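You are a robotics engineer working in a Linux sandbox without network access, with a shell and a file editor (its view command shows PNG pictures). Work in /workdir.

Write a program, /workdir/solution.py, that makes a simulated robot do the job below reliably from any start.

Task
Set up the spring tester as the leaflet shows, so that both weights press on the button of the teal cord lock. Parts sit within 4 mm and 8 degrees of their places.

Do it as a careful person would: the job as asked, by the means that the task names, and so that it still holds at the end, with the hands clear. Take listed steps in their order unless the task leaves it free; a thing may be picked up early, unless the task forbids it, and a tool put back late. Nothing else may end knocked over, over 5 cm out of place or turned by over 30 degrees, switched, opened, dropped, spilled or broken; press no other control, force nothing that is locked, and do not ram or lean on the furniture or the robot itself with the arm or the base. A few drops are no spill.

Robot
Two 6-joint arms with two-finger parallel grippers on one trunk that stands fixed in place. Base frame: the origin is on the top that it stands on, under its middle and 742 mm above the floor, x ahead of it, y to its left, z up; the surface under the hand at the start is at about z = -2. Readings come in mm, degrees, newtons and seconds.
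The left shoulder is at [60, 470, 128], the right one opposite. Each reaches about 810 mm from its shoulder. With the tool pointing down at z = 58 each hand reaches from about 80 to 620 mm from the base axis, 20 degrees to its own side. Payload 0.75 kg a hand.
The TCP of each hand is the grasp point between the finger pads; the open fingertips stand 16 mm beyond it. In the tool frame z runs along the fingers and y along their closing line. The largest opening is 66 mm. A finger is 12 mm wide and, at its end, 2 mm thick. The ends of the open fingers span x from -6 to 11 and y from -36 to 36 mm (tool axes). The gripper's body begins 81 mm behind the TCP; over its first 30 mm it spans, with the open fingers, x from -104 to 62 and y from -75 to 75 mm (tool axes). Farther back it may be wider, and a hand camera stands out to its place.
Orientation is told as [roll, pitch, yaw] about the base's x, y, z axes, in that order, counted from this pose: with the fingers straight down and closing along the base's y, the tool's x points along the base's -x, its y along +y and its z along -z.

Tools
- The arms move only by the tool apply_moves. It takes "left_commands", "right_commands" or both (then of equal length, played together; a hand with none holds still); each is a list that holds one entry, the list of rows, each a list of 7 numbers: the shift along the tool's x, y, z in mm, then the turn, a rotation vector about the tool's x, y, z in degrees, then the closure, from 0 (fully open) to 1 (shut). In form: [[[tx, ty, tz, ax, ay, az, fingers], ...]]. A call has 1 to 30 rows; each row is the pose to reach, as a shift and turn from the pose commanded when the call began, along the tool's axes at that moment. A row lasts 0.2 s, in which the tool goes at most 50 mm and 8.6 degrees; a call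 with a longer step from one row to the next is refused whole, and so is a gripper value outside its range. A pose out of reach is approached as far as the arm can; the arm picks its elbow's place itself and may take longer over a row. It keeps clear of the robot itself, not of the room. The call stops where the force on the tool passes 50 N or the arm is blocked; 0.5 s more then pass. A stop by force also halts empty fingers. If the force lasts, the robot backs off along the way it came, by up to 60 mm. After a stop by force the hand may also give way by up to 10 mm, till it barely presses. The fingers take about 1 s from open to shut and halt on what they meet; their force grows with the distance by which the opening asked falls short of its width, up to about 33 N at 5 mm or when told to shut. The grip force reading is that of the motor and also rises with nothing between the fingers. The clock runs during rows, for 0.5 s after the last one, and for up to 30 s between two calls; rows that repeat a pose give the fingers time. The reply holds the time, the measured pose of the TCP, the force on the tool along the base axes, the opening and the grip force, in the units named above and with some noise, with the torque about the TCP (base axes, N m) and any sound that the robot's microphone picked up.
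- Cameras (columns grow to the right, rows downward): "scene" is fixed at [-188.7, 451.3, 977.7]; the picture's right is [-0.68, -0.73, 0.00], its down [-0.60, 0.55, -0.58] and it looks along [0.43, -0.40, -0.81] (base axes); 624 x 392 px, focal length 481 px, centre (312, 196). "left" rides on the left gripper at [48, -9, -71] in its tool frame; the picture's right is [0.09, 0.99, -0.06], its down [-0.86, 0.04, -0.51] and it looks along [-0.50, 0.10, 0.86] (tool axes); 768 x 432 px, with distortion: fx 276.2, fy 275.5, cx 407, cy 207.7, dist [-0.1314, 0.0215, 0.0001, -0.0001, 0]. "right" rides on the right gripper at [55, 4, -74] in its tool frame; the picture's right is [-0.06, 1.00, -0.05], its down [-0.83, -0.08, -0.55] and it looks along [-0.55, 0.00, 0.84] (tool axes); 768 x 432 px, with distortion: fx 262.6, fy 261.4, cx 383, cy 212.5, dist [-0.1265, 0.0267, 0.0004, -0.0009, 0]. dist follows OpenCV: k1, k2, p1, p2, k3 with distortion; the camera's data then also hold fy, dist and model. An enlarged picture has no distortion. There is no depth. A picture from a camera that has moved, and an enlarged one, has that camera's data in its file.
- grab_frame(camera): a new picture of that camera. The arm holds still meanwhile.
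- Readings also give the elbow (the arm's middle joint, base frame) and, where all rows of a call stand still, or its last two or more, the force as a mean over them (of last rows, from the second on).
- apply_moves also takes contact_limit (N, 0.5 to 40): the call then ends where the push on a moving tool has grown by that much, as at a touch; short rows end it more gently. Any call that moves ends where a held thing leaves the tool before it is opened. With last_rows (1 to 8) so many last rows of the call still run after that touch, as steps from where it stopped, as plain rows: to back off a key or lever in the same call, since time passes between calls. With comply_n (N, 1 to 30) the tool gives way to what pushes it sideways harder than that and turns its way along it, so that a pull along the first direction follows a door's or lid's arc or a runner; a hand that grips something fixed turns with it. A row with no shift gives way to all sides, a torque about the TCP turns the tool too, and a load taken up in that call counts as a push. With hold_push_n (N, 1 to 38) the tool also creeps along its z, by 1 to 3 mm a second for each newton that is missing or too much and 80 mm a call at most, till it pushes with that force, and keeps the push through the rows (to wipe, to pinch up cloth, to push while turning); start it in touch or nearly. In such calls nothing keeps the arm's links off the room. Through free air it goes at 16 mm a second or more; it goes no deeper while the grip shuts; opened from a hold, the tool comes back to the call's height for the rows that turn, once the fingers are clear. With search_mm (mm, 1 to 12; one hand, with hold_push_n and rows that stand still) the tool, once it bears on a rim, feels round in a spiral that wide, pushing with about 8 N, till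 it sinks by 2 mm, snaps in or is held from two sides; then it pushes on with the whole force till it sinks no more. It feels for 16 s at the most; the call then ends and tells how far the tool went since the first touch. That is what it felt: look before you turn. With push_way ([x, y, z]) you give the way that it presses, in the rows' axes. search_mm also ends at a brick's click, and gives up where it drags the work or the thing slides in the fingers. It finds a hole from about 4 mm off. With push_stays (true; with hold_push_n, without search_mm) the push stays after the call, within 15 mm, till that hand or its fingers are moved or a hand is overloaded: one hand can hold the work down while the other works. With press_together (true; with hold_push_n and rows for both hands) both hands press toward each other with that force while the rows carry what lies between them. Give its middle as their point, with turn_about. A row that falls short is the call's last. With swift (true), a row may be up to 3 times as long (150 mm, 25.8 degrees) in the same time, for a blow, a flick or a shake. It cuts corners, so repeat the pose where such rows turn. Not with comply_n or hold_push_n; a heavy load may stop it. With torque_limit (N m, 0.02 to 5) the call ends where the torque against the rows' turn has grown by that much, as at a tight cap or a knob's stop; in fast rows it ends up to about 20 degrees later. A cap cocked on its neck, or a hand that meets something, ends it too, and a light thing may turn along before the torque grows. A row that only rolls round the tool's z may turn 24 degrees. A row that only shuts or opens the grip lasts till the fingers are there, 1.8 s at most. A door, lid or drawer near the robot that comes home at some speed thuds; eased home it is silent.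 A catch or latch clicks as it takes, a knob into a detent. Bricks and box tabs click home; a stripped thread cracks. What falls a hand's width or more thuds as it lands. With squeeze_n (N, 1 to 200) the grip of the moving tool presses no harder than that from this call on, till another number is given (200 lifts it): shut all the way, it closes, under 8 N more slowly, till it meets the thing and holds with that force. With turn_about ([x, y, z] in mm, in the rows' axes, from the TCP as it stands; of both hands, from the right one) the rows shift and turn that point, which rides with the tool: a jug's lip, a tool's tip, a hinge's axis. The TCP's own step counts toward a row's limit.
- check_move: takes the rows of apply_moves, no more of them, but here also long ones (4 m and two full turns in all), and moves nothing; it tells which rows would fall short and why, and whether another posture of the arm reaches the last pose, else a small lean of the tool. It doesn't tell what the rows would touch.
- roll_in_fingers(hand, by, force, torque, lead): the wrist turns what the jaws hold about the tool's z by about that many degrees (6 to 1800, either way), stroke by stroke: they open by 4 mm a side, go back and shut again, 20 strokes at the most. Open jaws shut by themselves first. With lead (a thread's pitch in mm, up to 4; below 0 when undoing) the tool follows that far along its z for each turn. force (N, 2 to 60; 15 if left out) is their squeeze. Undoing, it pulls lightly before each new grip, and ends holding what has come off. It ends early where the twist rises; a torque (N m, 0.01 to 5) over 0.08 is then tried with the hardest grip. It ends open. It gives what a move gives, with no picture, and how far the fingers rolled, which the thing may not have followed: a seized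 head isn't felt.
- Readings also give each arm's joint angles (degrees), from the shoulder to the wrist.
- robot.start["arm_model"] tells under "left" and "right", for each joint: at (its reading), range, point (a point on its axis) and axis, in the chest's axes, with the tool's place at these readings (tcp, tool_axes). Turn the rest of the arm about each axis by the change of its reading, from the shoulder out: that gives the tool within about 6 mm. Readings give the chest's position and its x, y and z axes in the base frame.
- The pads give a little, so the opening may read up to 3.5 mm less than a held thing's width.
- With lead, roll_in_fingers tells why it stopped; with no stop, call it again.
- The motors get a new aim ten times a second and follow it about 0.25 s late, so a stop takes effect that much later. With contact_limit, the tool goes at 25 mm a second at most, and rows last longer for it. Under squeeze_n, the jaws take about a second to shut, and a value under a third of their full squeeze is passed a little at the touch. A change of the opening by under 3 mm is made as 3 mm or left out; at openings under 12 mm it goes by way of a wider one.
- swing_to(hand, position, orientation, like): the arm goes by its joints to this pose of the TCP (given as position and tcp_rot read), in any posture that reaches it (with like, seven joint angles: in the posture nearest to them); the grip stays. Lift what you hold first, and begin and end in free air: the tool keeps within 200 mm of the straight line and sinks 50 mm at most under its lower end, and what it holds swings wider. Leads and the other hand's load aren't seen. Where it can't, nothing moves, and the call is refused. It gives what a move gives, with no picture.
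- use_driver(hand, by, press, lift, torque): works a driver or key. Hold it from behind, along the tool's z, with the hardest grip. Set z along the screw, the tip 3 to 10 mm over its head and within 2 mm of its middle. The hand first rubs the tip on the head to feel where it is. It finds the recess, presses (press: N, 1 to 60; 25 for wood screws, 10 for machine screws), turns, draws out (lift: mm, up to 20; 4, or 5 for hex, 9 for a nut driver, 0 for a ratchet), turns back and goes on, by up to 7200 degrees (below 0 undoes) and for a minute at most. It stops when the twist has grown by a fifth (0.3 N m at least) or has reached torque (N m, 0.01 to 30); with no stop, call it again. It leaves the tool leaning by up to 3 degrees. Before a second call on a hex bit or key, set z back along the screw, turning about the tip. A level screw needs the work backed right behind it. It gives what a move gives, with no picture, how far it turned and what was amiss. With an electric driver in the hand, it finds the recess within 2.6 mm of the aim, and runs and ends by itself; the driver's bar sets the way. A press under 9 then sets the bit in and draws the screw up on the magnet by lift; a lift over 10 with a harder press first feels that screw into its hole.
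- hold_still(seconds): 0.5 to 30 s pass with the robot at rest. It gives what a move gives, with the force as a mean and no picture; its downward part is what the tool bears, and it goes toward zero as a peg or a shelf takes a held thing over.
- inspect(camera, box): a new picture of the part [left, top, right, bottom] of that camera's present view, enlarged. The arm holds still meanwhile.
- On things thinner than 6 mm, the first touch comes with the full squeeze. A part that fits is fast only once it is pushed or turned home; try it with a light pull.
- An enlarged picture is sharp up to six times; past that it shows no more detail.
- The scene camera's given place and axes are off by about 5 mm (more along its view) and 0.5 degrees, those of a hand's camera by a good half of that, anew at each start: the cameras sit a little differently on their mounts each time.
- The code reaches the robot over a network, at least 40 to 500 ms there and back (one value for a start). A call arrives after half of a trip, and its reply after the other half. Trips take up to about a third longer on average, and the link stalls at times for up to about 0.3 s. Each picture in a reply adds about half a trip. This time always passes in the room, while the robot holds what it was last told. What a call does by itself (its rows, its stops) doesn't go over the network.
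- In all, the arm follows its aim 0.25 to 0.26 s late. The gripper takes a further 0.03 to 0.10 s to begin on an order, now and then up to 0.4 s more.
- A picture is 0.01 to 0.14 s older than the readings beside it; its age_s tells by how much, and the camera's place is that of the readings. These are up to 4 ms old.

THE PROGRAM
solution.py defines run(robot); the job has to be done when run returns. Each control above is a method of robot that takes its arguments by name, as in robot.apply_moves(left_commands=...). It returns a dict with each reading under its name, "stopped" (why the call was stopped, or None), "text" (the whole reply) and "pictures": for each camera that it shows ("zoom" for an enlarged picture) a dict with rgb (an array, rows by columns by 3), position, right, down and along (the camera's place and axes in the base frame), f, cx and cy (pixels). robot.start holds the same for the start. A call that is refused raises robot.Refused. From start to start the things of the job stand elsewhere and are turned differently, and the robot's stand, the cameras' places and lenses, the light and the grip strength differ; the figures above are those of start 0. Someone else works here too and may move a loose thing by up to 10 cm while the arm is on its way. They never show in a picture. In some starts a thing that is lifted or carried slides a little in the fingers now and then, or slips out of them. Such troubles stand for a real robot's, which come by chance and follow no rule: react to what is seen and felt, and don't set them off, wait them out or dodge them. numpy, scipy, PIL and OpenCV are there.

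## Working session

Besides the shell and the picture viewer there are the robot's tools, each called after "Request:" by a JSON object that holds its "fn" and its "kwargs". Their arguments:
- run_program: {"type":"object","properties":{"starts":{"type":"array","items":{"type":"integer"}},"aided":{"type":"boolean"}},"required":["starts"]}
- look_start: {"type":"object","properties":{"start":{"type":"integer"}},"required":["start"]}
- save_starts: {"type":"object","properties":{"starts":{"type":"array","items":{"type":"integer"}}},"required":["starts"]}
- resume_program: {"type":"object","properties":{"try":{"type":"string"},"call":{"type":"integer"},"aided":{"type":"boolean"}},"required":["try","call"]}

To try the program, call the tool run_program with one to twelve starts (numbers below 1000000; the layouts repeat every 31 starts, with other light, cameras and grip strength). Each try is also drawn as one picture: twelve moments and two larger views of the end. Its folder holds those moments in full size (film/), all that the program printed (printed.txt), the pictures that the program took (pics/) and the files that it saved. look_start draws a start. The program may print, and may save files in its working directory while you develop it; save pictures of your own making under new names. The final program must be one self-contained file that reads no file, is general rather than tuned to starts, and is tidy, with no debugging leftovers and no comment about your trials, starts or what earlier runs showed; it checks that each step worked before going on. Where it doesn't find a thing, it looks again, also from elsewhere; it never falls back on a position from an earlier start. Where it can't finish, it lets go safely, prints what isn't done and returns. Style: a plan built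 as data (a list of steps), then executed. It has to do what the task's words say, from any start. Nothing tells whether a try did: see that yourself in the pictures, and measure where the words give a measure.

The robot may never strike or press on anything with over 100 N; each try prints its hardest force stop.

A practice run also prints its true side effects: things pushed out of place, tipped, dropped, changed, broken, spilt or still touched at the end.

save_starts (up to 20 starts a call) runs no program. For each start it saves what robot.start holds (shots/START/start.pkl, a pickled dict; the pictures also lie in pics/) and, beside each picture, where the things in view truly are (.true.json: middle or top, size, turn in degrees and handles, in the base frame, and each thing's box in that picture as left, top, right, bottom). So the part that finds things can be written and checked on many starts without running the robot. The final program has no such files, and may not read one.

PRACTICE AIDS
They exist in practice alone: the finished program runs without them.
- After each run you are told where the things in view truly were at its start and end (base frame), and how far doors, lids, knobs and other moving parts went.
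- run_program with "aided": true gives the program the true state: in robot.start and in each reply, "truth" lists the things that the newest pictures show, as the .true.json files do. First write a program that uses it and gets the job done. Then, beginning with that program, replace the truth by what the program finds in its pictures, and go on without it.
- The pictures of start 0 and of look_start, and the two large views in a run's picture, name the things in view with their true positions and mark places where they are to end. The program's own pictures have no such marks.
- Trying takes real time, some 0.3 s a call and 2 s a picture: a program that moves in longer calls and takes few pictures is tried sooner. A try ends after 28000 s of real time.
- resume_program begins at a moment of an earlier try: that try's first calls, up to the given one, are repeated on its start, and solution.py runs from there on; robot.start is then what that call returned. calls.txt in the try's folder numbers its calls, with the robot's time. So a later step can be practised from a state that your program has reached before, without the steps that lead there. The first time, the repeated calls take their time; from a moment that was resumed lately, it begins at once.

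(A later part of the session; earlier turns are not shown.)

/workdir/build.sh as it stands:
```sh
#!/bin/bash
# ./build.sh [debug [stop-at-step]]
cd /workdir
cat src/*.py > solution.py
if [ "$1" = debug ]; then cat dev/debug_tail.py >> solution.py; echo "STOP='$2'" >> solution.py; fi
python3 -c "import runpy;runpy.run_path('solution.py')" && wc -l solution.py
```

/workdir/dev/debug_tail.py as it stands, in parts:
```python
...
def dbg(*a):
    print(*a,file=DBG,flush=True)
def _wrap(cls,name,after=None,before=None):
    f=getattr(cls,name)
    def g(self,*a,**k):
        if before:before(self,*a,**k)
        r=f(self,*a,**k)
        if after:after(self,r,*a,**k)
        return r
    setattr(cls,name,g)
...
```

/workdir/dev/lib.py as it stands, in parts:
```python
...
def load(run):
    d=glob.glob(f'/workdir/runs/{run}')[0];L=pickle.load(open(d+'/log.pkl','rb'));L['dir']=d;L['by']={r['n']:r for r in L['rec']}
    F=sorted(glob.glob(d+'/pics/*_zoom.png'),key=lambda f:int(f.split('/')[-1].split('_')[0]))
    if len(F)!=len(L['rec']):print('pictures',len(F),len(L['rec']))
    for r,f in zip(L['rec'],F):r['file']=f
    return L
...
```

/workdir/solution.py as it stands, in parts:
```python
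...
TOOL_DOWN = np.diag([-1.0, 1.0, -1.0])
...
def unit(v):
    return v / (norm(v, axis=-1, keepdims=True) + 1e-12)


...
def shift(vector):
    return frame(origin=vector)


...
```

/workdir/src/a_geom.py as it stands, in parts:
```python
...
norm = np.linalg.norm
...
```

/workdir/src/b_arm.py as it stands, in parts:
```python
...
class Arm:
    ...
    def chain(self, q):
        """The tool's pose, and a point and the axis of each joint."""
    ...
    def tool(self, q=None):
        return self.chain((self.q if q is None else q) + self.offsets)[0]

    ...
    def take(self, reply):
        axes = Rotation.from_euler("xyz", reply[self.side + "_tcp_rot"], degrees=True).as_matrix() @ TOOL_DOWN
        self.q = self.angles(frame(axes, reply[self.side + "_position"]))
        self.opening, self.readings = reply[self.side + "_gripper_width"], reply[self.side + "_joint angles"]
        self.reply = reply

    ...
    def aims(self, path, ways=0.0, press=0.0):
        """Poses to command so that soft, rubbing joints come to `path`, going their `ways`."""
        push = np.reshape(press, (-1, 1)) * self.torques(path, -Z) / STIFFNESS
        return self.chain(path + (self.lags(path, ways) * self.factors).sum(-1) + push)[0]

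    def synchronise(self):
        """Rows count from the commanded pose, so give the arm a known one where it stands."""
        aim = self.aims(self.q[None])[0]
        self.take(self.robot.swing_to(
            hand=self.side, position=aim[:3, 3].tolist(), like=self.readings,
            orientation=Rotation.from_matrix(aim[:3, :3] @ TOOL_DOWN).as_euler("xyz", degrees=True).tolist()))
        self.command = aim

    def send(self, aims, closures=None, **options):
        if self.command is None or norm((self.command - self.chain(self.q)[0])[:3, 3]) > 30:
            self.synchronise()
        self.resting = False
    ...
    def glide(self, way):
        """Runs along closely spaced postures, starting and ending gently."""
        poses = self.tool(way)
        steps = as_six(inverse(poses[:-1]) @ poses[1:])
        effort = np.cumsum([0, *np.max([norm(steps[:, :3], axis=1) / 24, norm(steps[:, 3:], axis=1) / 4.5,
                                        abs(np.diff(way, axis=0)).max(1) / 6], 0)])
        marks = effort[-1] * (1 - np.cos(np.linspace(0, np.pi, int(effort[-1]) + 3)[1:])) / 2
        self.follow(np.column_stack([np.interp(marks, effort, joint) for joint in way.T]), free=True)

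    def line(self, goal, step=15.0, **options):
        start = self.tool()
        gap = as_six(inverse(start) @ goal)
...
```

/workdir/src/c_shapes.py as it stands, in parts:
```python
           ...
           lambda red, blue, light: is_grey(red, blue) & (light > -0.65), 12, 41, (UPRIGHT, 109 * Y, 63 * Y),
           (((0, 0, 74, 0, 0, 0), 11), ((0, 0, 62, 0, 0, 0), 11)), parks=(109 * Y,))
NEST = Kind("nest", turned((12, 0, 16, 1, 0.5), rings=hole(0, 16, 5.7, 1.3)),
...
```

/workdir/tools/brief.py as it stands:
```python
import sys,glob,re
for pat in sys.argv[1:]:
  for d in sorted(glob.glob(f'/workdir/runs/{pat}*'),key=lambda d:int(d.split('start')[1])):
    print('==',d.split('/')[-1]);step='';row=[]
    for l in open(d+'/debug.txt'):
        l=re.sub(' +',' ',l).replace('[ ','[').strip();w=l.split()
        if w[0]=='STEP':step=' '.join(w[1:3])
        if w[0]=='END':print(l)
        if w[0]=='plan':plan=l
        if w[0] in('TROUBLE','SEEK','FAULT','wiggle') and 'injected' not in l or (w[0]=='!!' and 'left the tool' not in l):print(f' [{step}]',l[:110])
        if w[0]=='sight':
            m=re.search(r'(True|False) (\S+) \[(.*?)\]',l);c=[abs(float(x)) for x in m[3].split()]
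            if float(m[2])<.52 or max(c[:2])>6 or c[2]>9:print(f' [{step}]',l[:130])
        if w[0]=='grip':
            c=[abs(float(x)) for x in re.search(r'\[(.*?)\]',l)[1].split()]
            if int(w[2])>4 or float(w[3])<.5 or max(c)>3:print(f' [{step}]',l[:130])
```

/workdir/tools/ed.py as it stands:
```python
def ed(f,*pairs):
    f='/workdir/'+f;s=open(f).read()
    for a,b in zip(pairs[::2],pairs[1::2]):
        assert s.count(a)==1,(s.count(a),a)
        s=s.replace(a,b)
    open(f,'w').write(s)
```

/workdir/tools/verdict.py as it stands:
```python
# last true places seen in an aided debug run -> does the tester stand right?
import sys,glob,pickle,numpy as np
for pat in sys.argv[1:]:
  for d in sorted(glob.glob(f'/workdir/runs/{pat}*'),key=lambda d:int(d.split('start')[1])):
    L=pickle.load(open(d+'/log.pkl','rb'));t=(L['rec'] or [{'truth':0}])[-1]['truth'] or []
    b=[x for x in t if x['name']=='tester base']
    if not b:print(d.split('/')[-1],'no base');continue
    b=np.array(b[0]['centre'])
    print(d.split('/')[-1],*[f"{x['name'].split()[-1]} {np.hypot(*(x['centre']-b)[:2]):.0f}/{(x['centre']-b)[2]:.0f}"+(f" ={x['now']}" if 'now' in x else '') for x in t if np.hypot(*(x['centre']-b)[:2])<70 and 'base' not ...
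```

```bash
cd /workdir && tail -n 14 runs/027_start80/calls.txt | cut -c1-260; python3 - <<'E'
import pickle,numpy as np
np.set_printoptions(suppress=True,precision=0,linewidth=200)
L=pickle.load(open('/workdir/runs/027_start80/log.pkl','rb'))
for m in L['mot'][-9:]:
    print(m['n'],m['side'],'q0',m['q0'],'q1',m['q1'],'aim end',m['aims'][-1],m['f'],len(m['aims']))
m=[m for m in L['mot'] if m['n']==2011][0]
print(m['aims'])
E
ls runs/027_start80 runs/027_start80/film
```

```text
2005 5838.7 s inspect
2006 5843.5 s inspect
2007 5852.9 s apply_moves
2008 5856.6 s apply_moves
2009 5858.1 s apply_moves
2010 5864.4 s apply_moves
2011 5865.4 s apply_moves
2012 5868.3 s apply_moves
2013 5872.6 s apply_moves
2014 5875.4 s apply_moves
2015 5879.7 s apply_moves
2016 5881.5 s apply_moves
2017 5888.4 s apply_moves
2018 5890.0 s apply_moves
2009 right q0 [ 10. -94.  75.   3. 108.   8.] q1 [ 11. -94.  75.   3. 108.   9.] aim end [  9. -96.  77.   3. 106.   8.] [2.9, -0.6, 2.0] 3
2011 right q0 [ 11. -94.  75.   3. 108.   9.] q1 [  92. -102.  136.  -22.   78.  -10.] aim end [ 92. -99. 140. -22.  71.  -8.] [2.0, -1.6, -0.1] 31
2012 right q0 [  92. -102.  136.  -22.   78.  -10.] q1 [  91. -108.  128.  -21.   90.  -17.] aim end [  91. -108.  133.  -21.   85.  -15.] [0.5, 0.9, -1.8] 10
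2013 right q0 [  91. -108.  128.  -21.   90.  -17.] q1 [  92. -102.  136.  -22.   78.  -10.] aim end [ 92. -99. 140. -22.  71.  -7.] [0.0, -0.5, 1.3] 7
2014 right q0 [  92. -102.  136.  -22.   78.  -10.] q1 [  92. -108.  128.  -21.   90.  -17.] aim end [  91. -108.  133.  -21.   85.  -15.] [-1.5, 1.7, -2.5] 10
2015 right q0 [  92. -108.  128.  -21.   90.  -17.] q1 [  93. -102.  136.  -22.   78.  -10.] aim end [ 92. -99. 140. -22.  71.  -7.] [-1.0, -0.8, 3.1] 7
2016 left q0 [ -9. -94.  73.  -1. 112.  -8.] q1 [ -9. -94.  73.  -1. 111.  -8.] aim end [ -9. -95.  75.  -1. 109.  -7.] [2.1, -0.1, 1.2] 4
2017 right q0 [  93. -102.  136.  -22.   78.  -10.] q1 [ 11. -93.  70.   3. 112.   9.] aim end [  9. -95.  77.   3. 106.   7.] [0.1, -0.7, -0.2] 30
2018 right q0 [ 11. -93.  70.   3. 112.   9.] q1 [ 11. -93.  70.   3. 111.   9.] aim end [  9. -95.  77.   3. 106.   7.] [-0.1, -0.5, -0.7] 4
[[  10.  -96.   77.    3.  106.    8.]
 [  11.  -96.   78.    3.  106.    7.]
 [  13.  -97.   79.    2.  106.    7.]
 [  15.  -97.   80.    2.  105.    6.]
 [  17.  -97.   82.    1.  104.    6.]
 [  20.  -98.   84.   -0.  104.    5.]
 [  24.  -98.   86.   -1.  103.    4.]
 [  27.  -99.   89.   -2.  102.    3.]
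 [  31.  -99.   92.   -3.  100.    2.]
 [  36. -100.   95.   -5.   99.    1.]
 [  40. -100.   98.   -6.   98.   -0.]
 [  45. -101.  101.   -7.   97.   -1.]
 [  50. -102.  104.   -9.   96.   -3.]
 [  55. -102.  108.  -10.   94.   -4.]
 [  59. -103.  111.  -12.   93.   -5.]
 [  64. -104.  114.  -13.   92.   -6.]
 [  69. -104.  117.  -14.   91.   -8.]
 [  73. -105.  120.  -16.   89.   -9.]
 [  77. -105.  123.  -17.   88.  -10.]
 [  81. -106.  126.  -18.   87.  -11.]
 [  85. -106.  128.  -19.   86.  -12.]
 [  88. -107.  131.  -20.   85.  -13.]
 [  91. -107.  133.  -21.   85.  -13.]
 [  92. -106.  135.  -22.   83.  -12.]
 [  92. -103.  137.  -22.   79.  -11.]
 [  92. -102.  138.  -22.   76.   -9.]
 [  92. -100.  139.  -22.   73.   -8.]
 [  92.  -99.  140.  -22.   72.   -7.]
 [  92.  -99.  140.  -23.   71.   -7.]
 [  92.  -99.  140.  -23.   71.   -7.]
 [  92.  -99.  140.  -22.   71.   -8.]]
runs/027_start80:
calls.txt
debug.txt
film
film.png
log.pkl
pics
printed.txt
solution.py

runs/027_start80/film:
00_0s.png
01_89s.png
02_255s.png
03_528s.png
04_941s.png
05_1491s.png
06_2050s.png
07_3126s.png
08_3654s.png
09_4266s.png
10_5261s.png
11_5890s.png
```

```bash
cd /workdir && python3 - <<'E'
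import glob,re,numpy as np
np.set_printoptions(suppress=True,precision=1,linewidth=200)
for d in sorted(glob.glob('runs/018*')+glob.glob('runs/027*')):
    rows=[]
    for l in open(d+'/debug.txt'):
        m=re.match(r'\s+go (\d+) (\w+).*off \[(.*?)\]',l)
        if m: rows.append((int(m[1]),m[2],np.linalg.norm([float(x) for x in m[3].split()])))
    o=np.array([r[2] for r in rows])
    big=[(n,s[0],round(float(x))) for n,s,x in rows if x>5]
    print(d[5:],len(o),np.percentile(o,[50,90,100]),len(big),big[:8])
E
```

```text
018_start11 57 [1.4 2.8 5.7] 1 [(386, 'l', 6)]
018_start32 62 [1.9 4.  4.9] 0 []
018_start33 55 [1.3 2.5 7.7] 1 [(309, 'l', 8)]
018_start41 67 [1.4 2.1 4. ] 0 []
018_start43 58 [1.2 2.1 3.2] 0 []
018_start44 61 [1.5 2.5 5.6] 1 [(434, 'l', 6)]
018_start45 52 [1.  2.1 3.6] 0 []
018_start46 62 [1.2 2.  5.3] 1 [(350, 'l', 5)]
018_start47 61 [1.7 2.8 4.5] 0 []
018_start48 65 [1.6 2.8 4.4] 0 []
018_start49 62 [1.4 2.7 5.4] 1 [(452, 'r', 5)]
018_start50 66 [1.4 2.5 5. ] 1 [(351, 'l', 5)]
027_start32 135 [1.8 3.1 6.5] 2 [(332, 'l', 6), (728, 'r', 6)]
027_start74 188 [1.1 2.2 4.3] 0 []
027_start75 230 [1.3 2.4 5.8] 1 [(1598, 'l', 6)]
027_start76 100 [1.3 2.2 7.2] 1 [(657, 'l', 7)]
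027_start77 96 [1.3 2.  3.3] 0 []
027_start78 161 [1.  1.9 3.5] 0 []
027_start79 131 [1.2 2.1 2.9] 0 []
027_start80 275 [ 1.2  6.4 11.2] 35 [(1601, 'r', 6), (1605, 'r', 7), (1613, 'r', 7), (1620, 'r', 6), (1627, 'r', 7), (1635, 'r', 8), (1643, 'r', 7), (1651, 'r', 7)]
027_start81 132 [1.  1.9 3.9] 0 []
027_start93 232 [1.3 2.2 5.8] 1 [(677, 'l', 6)]
027_start94 173 [1.1 2.  5.3] 1 [(323, 'l', 5)]
027_start95 143 [1.5 2.6 9.9] 2 [(175, 'r', 10), (634, 'l', 6)]
```

```bash
cd /workdir && grep -E "^\s+(go|plan|TROUBLE|SEEK)|^STEP" runs/027_start80/debug.txt | sed 's/  */ /g; s/\[ /[/g' | awk '$1!="go" || $2>1480' | grep -A200 "STEP second weight" | cut -c1-110 | awk 'NR<200' | sed -E 's/\[[^]]*\] \[[^]]*\] off/off/' | paste - - - | cut -c1-200
```

```text
STEP second weight onto the rod call 936 t 2392.9 cpu 975	 plan weight left inf lean 36.0 [-47. 17. 0. 155. 139. -36.] None 1.6 s	 TROUBLE 936 no hand can get at the weight
 SEEK weight	 plan weight left inf lean -40.0 [-66. -69. 113. 61. 20. 100.] None 1.6 s	 TROUBLE 970 no hand can get at the weight
 SEEK weight	 plan weight left 6.8 lean 26.0 [-53. -81. 128. -1. 73. -154.] (array([222. , 150. , -1.9]), array([0., 0., 1.	 SEEK weight
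 plan weight left inf lean 42.0 [-73. 15. 0. -137. 118. 86.] None 1.5 s	 TROUBLE 1211 no hand can get at the weight	 SEEK weight
 plan weight right 28.0 lean -19.0 [88. -96. 144. -22. 57. -6.] None 2.0 s	 SEEK weight	 go 1481 left off [-1. -0.4 -0.9]
 go 1489 left off [-0.2 0.6 1.2]	 plan weight right 12.8 lean -13.0 [88. -104. 147. -23. 54. -10.] (array([168. , -48. , -1.9]), array([0., 0.,	 go 1498 left off [0.4 0.3 -0.2]
 go 1501 right off [-0.1 0.4 1.7]	 SEEK weight	 go 1505 right off [0.3 1.7 0.2]
 go 1513 right off [1. 1.7 0.1]	 go 1520 right off [0.9 0.6 0.8]	 go 1527 right off [-0.3 -0.1 1.8]
 go 1535 right off [0.5 0.7 1.4]	 go 1543 right off [1.1 0.3 2.3]	 go 1551 right off [-1.3 -0.7 1.1]
 go 1558 right off [-0.8 1. 0.7]	 go 1559 left off [0. 0.9 -0.2]	 go 1566 left off [0.2 0.6 -0.8]
 go 1573 left off [-0. -0.3 -0.1]	 go 1581 left off [-1. -1. -0.7]	 go 1589 left off [-0.2 0.4 0.6]
 plan weight right 29.1 lean -20.0 [91. -96. 145. -24. 58. -4.] None 2.2 s	 go 1598 left off [-0.3 -0.8 -0.8]	 go 1601 right off [-0.4 2.8 4.9]
 SEEK weight	 go 1605 right off [0.4 5.2 4.5]	 go 1613 right off [0.7 5.4 4.9]
 go 1620 right off [1.1 4.4 4.6]	 go 1627 right off [0.6 5.1 5.1]	 go 1635 right off [1.7 4.9 5.5]
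 go 1643 right off [2. 3.5 5.5]	 go 1651 right off [1. 5.2 4.7]	 go 1658 right off [0.1 4.3 5. ]
 go 1659 left off [-0.6 -0.3 0.4]	 go 1666 left off [1.1 1.6 -0.1]	 go 1673 left off [0.4 -0.8 -0. ]
 go 1681 left off [-0.1 0.1 -0.7]	 go 1689 left off [-0.8 0.5 1.2]	 plan weight right 16.9 lean -13.0 [88. -104. 148. -23. 54. -10.] (array([168. , -48. , -1.9]), array([0., 0.,
 go 1698 left off [0.6 0.5 0. ]	 go 1701 right off [0.2 3.1 3.7]	 SEEK weight
 go 1705 right off [1.1 4.9 3.6]	 go 1713 right off [1.1 4.8 4.2]	 go 1720 right off [2. 4.1 4.5]
 go 1727 right off [0.4 3.8 4.6]	 plan weight left 1.5 lean 36.0 [-34. -51. 86. -41. 68. 116.] None 0.6 s	 go 1735 right off [0.3 3.2 6.4]
 go 1738 left off [-0.7 -0.2 -0.5]	 SEEK weight	 go 1742 left off [-0.6 0. 0.1]
 go 1750 left off [0.6 -1.1 0.5]	 go 1758 left off [0.9 1.9 -1.3]	 go 1766 left off [-0.4 0.5 1. ]
 go 1774 left off [-0.8 -0.4 0.1]	 go 1782 left off [0.1 -0.2 -0.2]	 go 1790 left off [-0.6 0.1 0.1]
 go 1798 left off [-0.5 0.8 -0.7]	 go 1807 left off [-0.1 0.6 -0.4]	 go 1808 right off [2.5 3.3 4.1]
 go 1816 right off [3.2 2.1 7.5]	 go 1824 right off [2.4 3.4 8.6]	 go 1833 right off [0.6 3.6 2.4]
 go 1841 right off [-0.6 2.7 4.1]	 go 1842 left off [0.4 -0. -1. ]	 plan weight left 16.4 lean -44.0 [-70. -71. 126. 13. 79. 14.] (array([222. , 150. , -1.9]), array([0., 0., 1.
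 go 1850 left off [-0.3 -0.7 11.2]	 SEEK weight	 go 1854 left off [1.3 0.4 8.6]
 go 1862 left off [0.2 -1.5 8.1]	 go 1870 left off [0.5 -1.8 7.6]	 go 1878 left off [0.1 -1.7 5.7]
 go 1886 left off [0.4 -0.6 7.6]	 go 1893 left off [-0.1 -0.1 7.5]	 go 1900 left off [-0.1 -0.8 7. ]
 plan weight right 54.2 lean -19.0 [90. -96. 144. -23. 60. 1.] None 2.3 s	 go 1908 left off [-0.9 -0.9 9.9]	 go 1910 right off [0.8 0.7 2.6]
 TROUBLE 1912 the weight is not where it is seen from afar	 SEEK weight	 go 1915 right off [1.7 3.3 1.2]
 go 1923 right off [1.3 2.7 1.8]	 go 1930 right off [2.3 1.9 3.5]	 go 1937 right off [0.5 2.8 3.9]
 go 1945 right off [3.1 3.6 5.7]	 go 1953 right off [1.9 1. 5.3]	 go 1961 right off [-0.2 0.8 4.2]
 go 1968 right off [-1.2 3.3 1.5]	 go 1969 left off [1.1 -0.4 8.2]	 go 1976 left off [0. 1.6 7.9]
 go 1983 left off [0.2 -0.5 7.3]	 go 1991 left off [-0.2 -0.2 6.5]	 go 1999 left off [0.3 0.2 7.7]
 plan weight right 39.5 lean -26.0 [93. -89. 142. -25. 62. -1.] None 2.0 s	 go 2008 left off [-0.5 -0.4 8.9]	 TROUBLE 2011 the right arm fell short of its goal
 plan weight right 40.5 lean -26.0 [93. -89. 142. -25. 62. -1.] None 2.0 s	 TROUBLE 2013 the right arm fell short of its goal	 plan weight right 41.8 lean -26.0 [93. -89. 142. -25. 62. -1.] None 2.0 s
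 TROUBLE 2015 the right arm fell short of its goal	STEP lay the part down call 2015 t 5879.7 cpu 3077	STEP take both hands away call 2015 t 5879.7 cpu 3077
 go 2016 left off [0.3 -0.2 9.1]	 TROUBLE 2017 the right arm fell short of its goal	 TROUBLE 2018 the right arm fell short of its goal
```

```bash
cd /workdir && grep -h -i -E "swing|refus" runs/*/printed.txt | sort | uniq -c | sort -rn | head; cat tools/ed.py; grep -n "aside" src/*.py
```

```text
def ed(f,*pairs):
    f='/workdir/'+f;s=open(f).read()
    for a,b in zip(pairs[::2],pairs[1::2]):
        assert s.count(a)==1,(s.count(a),a)
        s=s.replace(a,b)
    open(f,'w').write(s)
src/c_shapes.py:42:            aside = np.degrees(np.arccos(radius / max(norm((eye - x * X)[:2]), radius)))
src/c_shapes.py:43:            for rim in x * X + radius * turns_about(2, heading(eye - x * X) + np.array([aside, -aside]))[..., 0]:
src/c_shapes.py:135:    aside: float = 0.0  # how far it is held off its seat for the camera to see past it
src/c_shapes.py:155:              (((0, 0, 9.5, 0, 0, 0), 44),), weight=2.0, aside=25.0, short=1.2)
src/d_vision.py:106:        aside = (normals[:, None, ::-1] * (1.5, -1.5)).astype(np.float32)
src/d_vision.py:108:            sum(cv2.remap(layer, spots + k * aside, None, cv2.INTER_LINEAR, borderMode=cv2.BORDER_REPLICATE)
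src/e_world.py:15:    return shift(rise * Z - kind.aside * unit(tools[..., :3, 0] * (1, 1, 0))) @ tools
src/f_job.py:374:                self.set_aside()
src/f_job.py:449:    def set_aside(self):
src/f_job.py:466:            self.set_aside()
src/f_job.py:504:            attempt(job, Step("lay the part down", Job.set_aside), 2)
```

```bash
cd /workdir && python3 - <<'E'
exec(open('/workdir/tools/ed.py').read())
ed('src/c_shapes.py',
"    aside: float = 0.0  # how far it is held off its seat for the camera to see past it\n",
"    aside: tuple = (0, 0)  # how far it is held off its seat for the camera to see past: at least, and per radian of lean\n",
"aside=25.0, short","aside=(25, 100), short",
"parks=(109 * Y,))","parks=(109 * Y,), aside=(0, 90))")
ed('src/e_world.py',
"    return shift(rise * Z - kind.aside * unit(tools[..., :3, 0] * (1, 1, 0))) @ tools\n",
"    aside = np.maximum(kind.aside[0], kind.aside[1] * tools[..., 2:3, 0])\n    return shift(rise * Z - aside * unit(tools[..., :3, 0] * (1, 1, 0))) @ tools\n")
ed('src/b_arm.py',
'''        aim = self.aims(self.q[None])[0]
        self.take(self.robot.swing_to(
            hand=self.side, position=aim[:3, 3].tolist(), like=self.readings,
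            orientation=Rotation.from_matrix(aim[:3, :3] @ TOOL_DOWN).as_euler("xyz", degrees=True).tolist()))
        self.command = aim
''',
'''        aim = self.aims(self.q[None])[0]
        orientation = Rotation.from_matrix(aim[:3, :3] @ TOOL_DOWN).as_euler("xyz", degrees=True).tolist()
        try:
            self.take(self.robot.swing_to(hand=self.side, position=aim[:3, 3].tolist(), orientation=orientation, like=self.readings))
            self.command = aim
        except self.robot.Refused:
            if self.command is None:
                self.command = self.chain(self.q)[0]
''',
'''for joint in way.T]), free=True)
''',
'''for joint in way.T]), free=True)
        if norm((self.tool() - poses[-1])[:3, 3]) > 4.5:  # the robot may have changed the aim to keep clear of itself
            self.synchronise()
''')
E
cat >> dev/debug_tail.py <<'E'
_wrap(Arm,'synchronise',lambda a,r:dbg('   sync',a.robot.n,a.side,(a.tool()-a._s)[:3,3],a.reply['time_s']-a._ts),lambda a:(setattr(a,'_s',a.tool()),setattr(a,'_ts',a.reply['time_s'])))
E
./build.sh debug && sed -i 's/\[:3, 3\]) > 4.5:  # the robot/[:3, 3]) > 0.0:  # the robot/' solution.py && grep -n "> 0.0:  # the robot" solution.py
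```

```text
1513 solution.py
285:        if norm((self.tool() - poses[-1])[:3, 3]) > 0.0:  # the robot may have changed the aim to keep clear of itself
```

Request:
{"fn": "run_program", "kwargs": {"starts": [96,97], "aided": true}}

```text
start 96: the program ran to its end; ended at 1002 s after 590 calls; force stops 0; side effects: none; picture: runs/028_start96/film.png
truly, at the start (base frame, mm): tester base middle [162.0, 150.0, 1.0], turned 31.0 degrees; brass nest middle [187.0, -9.0, 0.0], turned 154.0 degrees; cord lock middle [408.0, 285.0, -2.0], turned -40.0 degrees; tester post middle [284.0, 374.0, 34.0], turned -172.0 degrees; tester post middle [316.0, 335.0, 34.0], turned -42.0 degrees; guide bridge middle [281.0, 9.0, -1.0], turned -120.0 degrees; push rod middle [361.0, -50.0, 38.0], turned 13.0 degrees; ring weight middle [363.0, 140.0, 1.0], turned 1.0 degrees; ring weight middle [240.0, -158.0, 1.0], turned 88.0 degrees; leaflet middle [547.0, 4.0, 125.0], turned -102.0 degrees; tester rack middle [267.0, 328.0, 3.0], turned -141.0 degrees; teal lock button middle [399.0, 292.0, -2.0], slid to -0.0 (shut 0.0, open 4.0); large lock barrel middle [244.0, -307.0, 18.0], turned -121.0 degrees; large lock barrel middle [212.0, -328.0, 18.0], turned 179.0 degrees; barrel rack middle [212.0, -328.0, 1.0], turned -146.0 degrees
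truly, at the end (base frame, mm): tester base middle [162.0, 150.0, 1.0], turned 31.0 degrees; brass nest middle [162.0, 150.0, 12.0], turned 154.0 degrees; cord lock middle [162.0, 150.0, 20.0], turned 17.0 degrees; tester post middle [198.0, 172.0, 30.0], turned 145.0 degrees; tester post middle [126.0, 128.0, 30.0], turned -95.0 degrees; guide bridge middle [161.0, 151.0, 57.0], turned -149.0 degrees; push rod middle [161.0, 151.0, 79.0], turned -25.0 degrees; ring weight middle [161.0, 152.0, 83.0], turned -12.0 degrees; ring weight middle [161.0, 152.0, 101.0], turned -72.0 degrees; leaflet middle [408.0, -554.0, 125.0], turned -118.0 degrees; large lock barrel middle [244.0, -307.0, 18.0], turned -121.0 degrees; large lock barrel middle [212.0, -328.0, 18.0], turned 179.0 degrees; tester rack middle [267.0, 328.0, 3.0], turned -141.0 degrees; barrel rack middle [212.0, -328.0, 1.0], turned -146.0 degrees; teal lock button middle [162.0, 150.0, 30.0], slid to 1.3 (shut 0.0, open 4.0)
truly, parts that move: teal lock button slides from 0 (shut) to 4 (open) mm: -0 at the start, -0 to 1.3 on the way, 1.3 at the end
The spring tester is set up.

start 97: the program ran to its end; ended at 958 s after 564 calls; force stops 0; side effects: none; picture: runs/028_start97/film.png
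truly, at the start (base frame, mm): tester base middle [157.0, -58.0, 0.0], turned -82.0 degrees; brass nest middle [171.0, -275.0, -1.0], turned 152.0 degrees; cord lock middle [251.0, 223.0, -3.0], turned -136.0 degrees; tester post middle [314.0, 191.0, 33.0], turned -18.0 degrees; tester post middle [360.0, 171.0, 33.0], turned 91.0 degrees; guide bridge middle [357.0, -231.0, -2.0], turned -113.0 degrees; push rod middle [394.0, 78.0, 37.0], turned -98.0 degrees; ring weight middle [289.0, -99.0, 0.0], turned -150.0 degrees; ring weight middle [363.0, -111.0, 0.0], turned 168.0 degrees; teal lock button middle [260.0, 231.0, -3.0], slid to -0.0 (shut 0.0, open 4.0); tester rack middle [320.0, 143.0, 2.0], turned -114.0 degrees; leaflet middle [587.0, -131.0, 124.0], turned -90.0 degrees
truly, at the end (base frame, mm): tester base middle [157.0, -59.0, 0.0], turned -82.0 degrees; brass nest middle [157.0, -59.0, 11.0], turned 177.0 degrees; cord lock middle [157.0, -59.0, 19.0], turned -158.0 degrees; tester post middle [163.0, -100.0, 29.0], turned -61.0 degrees; tester post middle [151.0, -17.0, 29.0], turned 62.0 degrees; guide bridge middle [158.0, -58.0, 56.0], turned -82.0 degrees; push rod middle [158.0, -58.0, 78.0], turned -137.0 degrees; ring weight middle [158.0, -57.0, 100.0], turned -127.0 degrees; ring weight middle [159.0, -58.0, 82.0], turned -170.0 degrees; large lock barrel middle [249.0, -498.0, 17.0], turned -71.0 degrees; large lock barrel middle [246.0, -536.0, 17.0], turned -131.0 degrees; barrel rack middle [246.0, -536.0, 0.0], turned -96.0 degrees; large lock barrel middle [242.0, -574.0, 17.0], turned -86.0 degrees; leaflet middle [522.0, -634.0, 124.0], turned -70.0 degrees; tester rack middle [320.0, 143.0, 2.0], turned -113.0 degrees
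truly, parts that move: teal lock button slides from 0 (shut) to 4 (open) mm: -0 at the start, -0 to 1.2 on the way, 1.2 at the end
The spring tester is set up.
```

```bash
cd /workdir && python3 - <<'E'
import glob,re,numpy as np
for d in sorted(glob.glob('runs/028*')):
    r=[(np.linalg.norm([float(x) for x in m[1].split()]),float(m[2])) for l in open(d+'/debug.txt') if (m:=re.match(r'\s+sync \d+ \w+ \[(.*?)\] (\S+)',l))]
    r=np.array(r);print(len(r),np.percentile(r,[0,50,90,100],axis=0).T)
E
python3 tools/brief.py 028; python3 tools/verdict.py 028
```

```text
63 [[0.         0.14177447 0.79991231 1.90262976]
 [0.7        0.8        0.8        4.7       ]]
60 [[0.         0.14142136 0.64645656 1.64453641]
 [0.8        0.8        0.9        6.        ]]
== 028_start96
 [push rod] grip 464 4 0.69 [1.48 -0.03 4.75 0.07 -0.34 -0.02] 9.5 at [164.2 149.4 121.2] z[0.01 0.01 1. ] err [2.2 0.4 0.2]
END call 590 t 1001.5 cpu 193
== 028_start97
 [cord lock] grip 245 4 0.56 [-0.43 1.48 1.4 -0.17 3.23 0.24] 9.6 at [247. 224. 20.7] z[0.72 0.69 -0.05] err [-2. -1. -2.3]
END call 564 t 958.4 cpu 159
028_start96 nest 0/11 lock 0/19 post 42/29 post 42/29 bridge 1/56 rod 1/78 weight 2/82 weight 2/100 button 0/29 =1.3
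028_start97 nest 0/11 lock 0/19 post 41/29 post 42/29 bridge 1/56 rod 1/78 weight 2/100 weight 2/82 button 0/29 =1.2
```

```bash
cd /workdir && ./build.sh debug && echo "FAULT=3;FAULTY=('push rod',)" >> solution.py
```

```text
1513 solution.py
```

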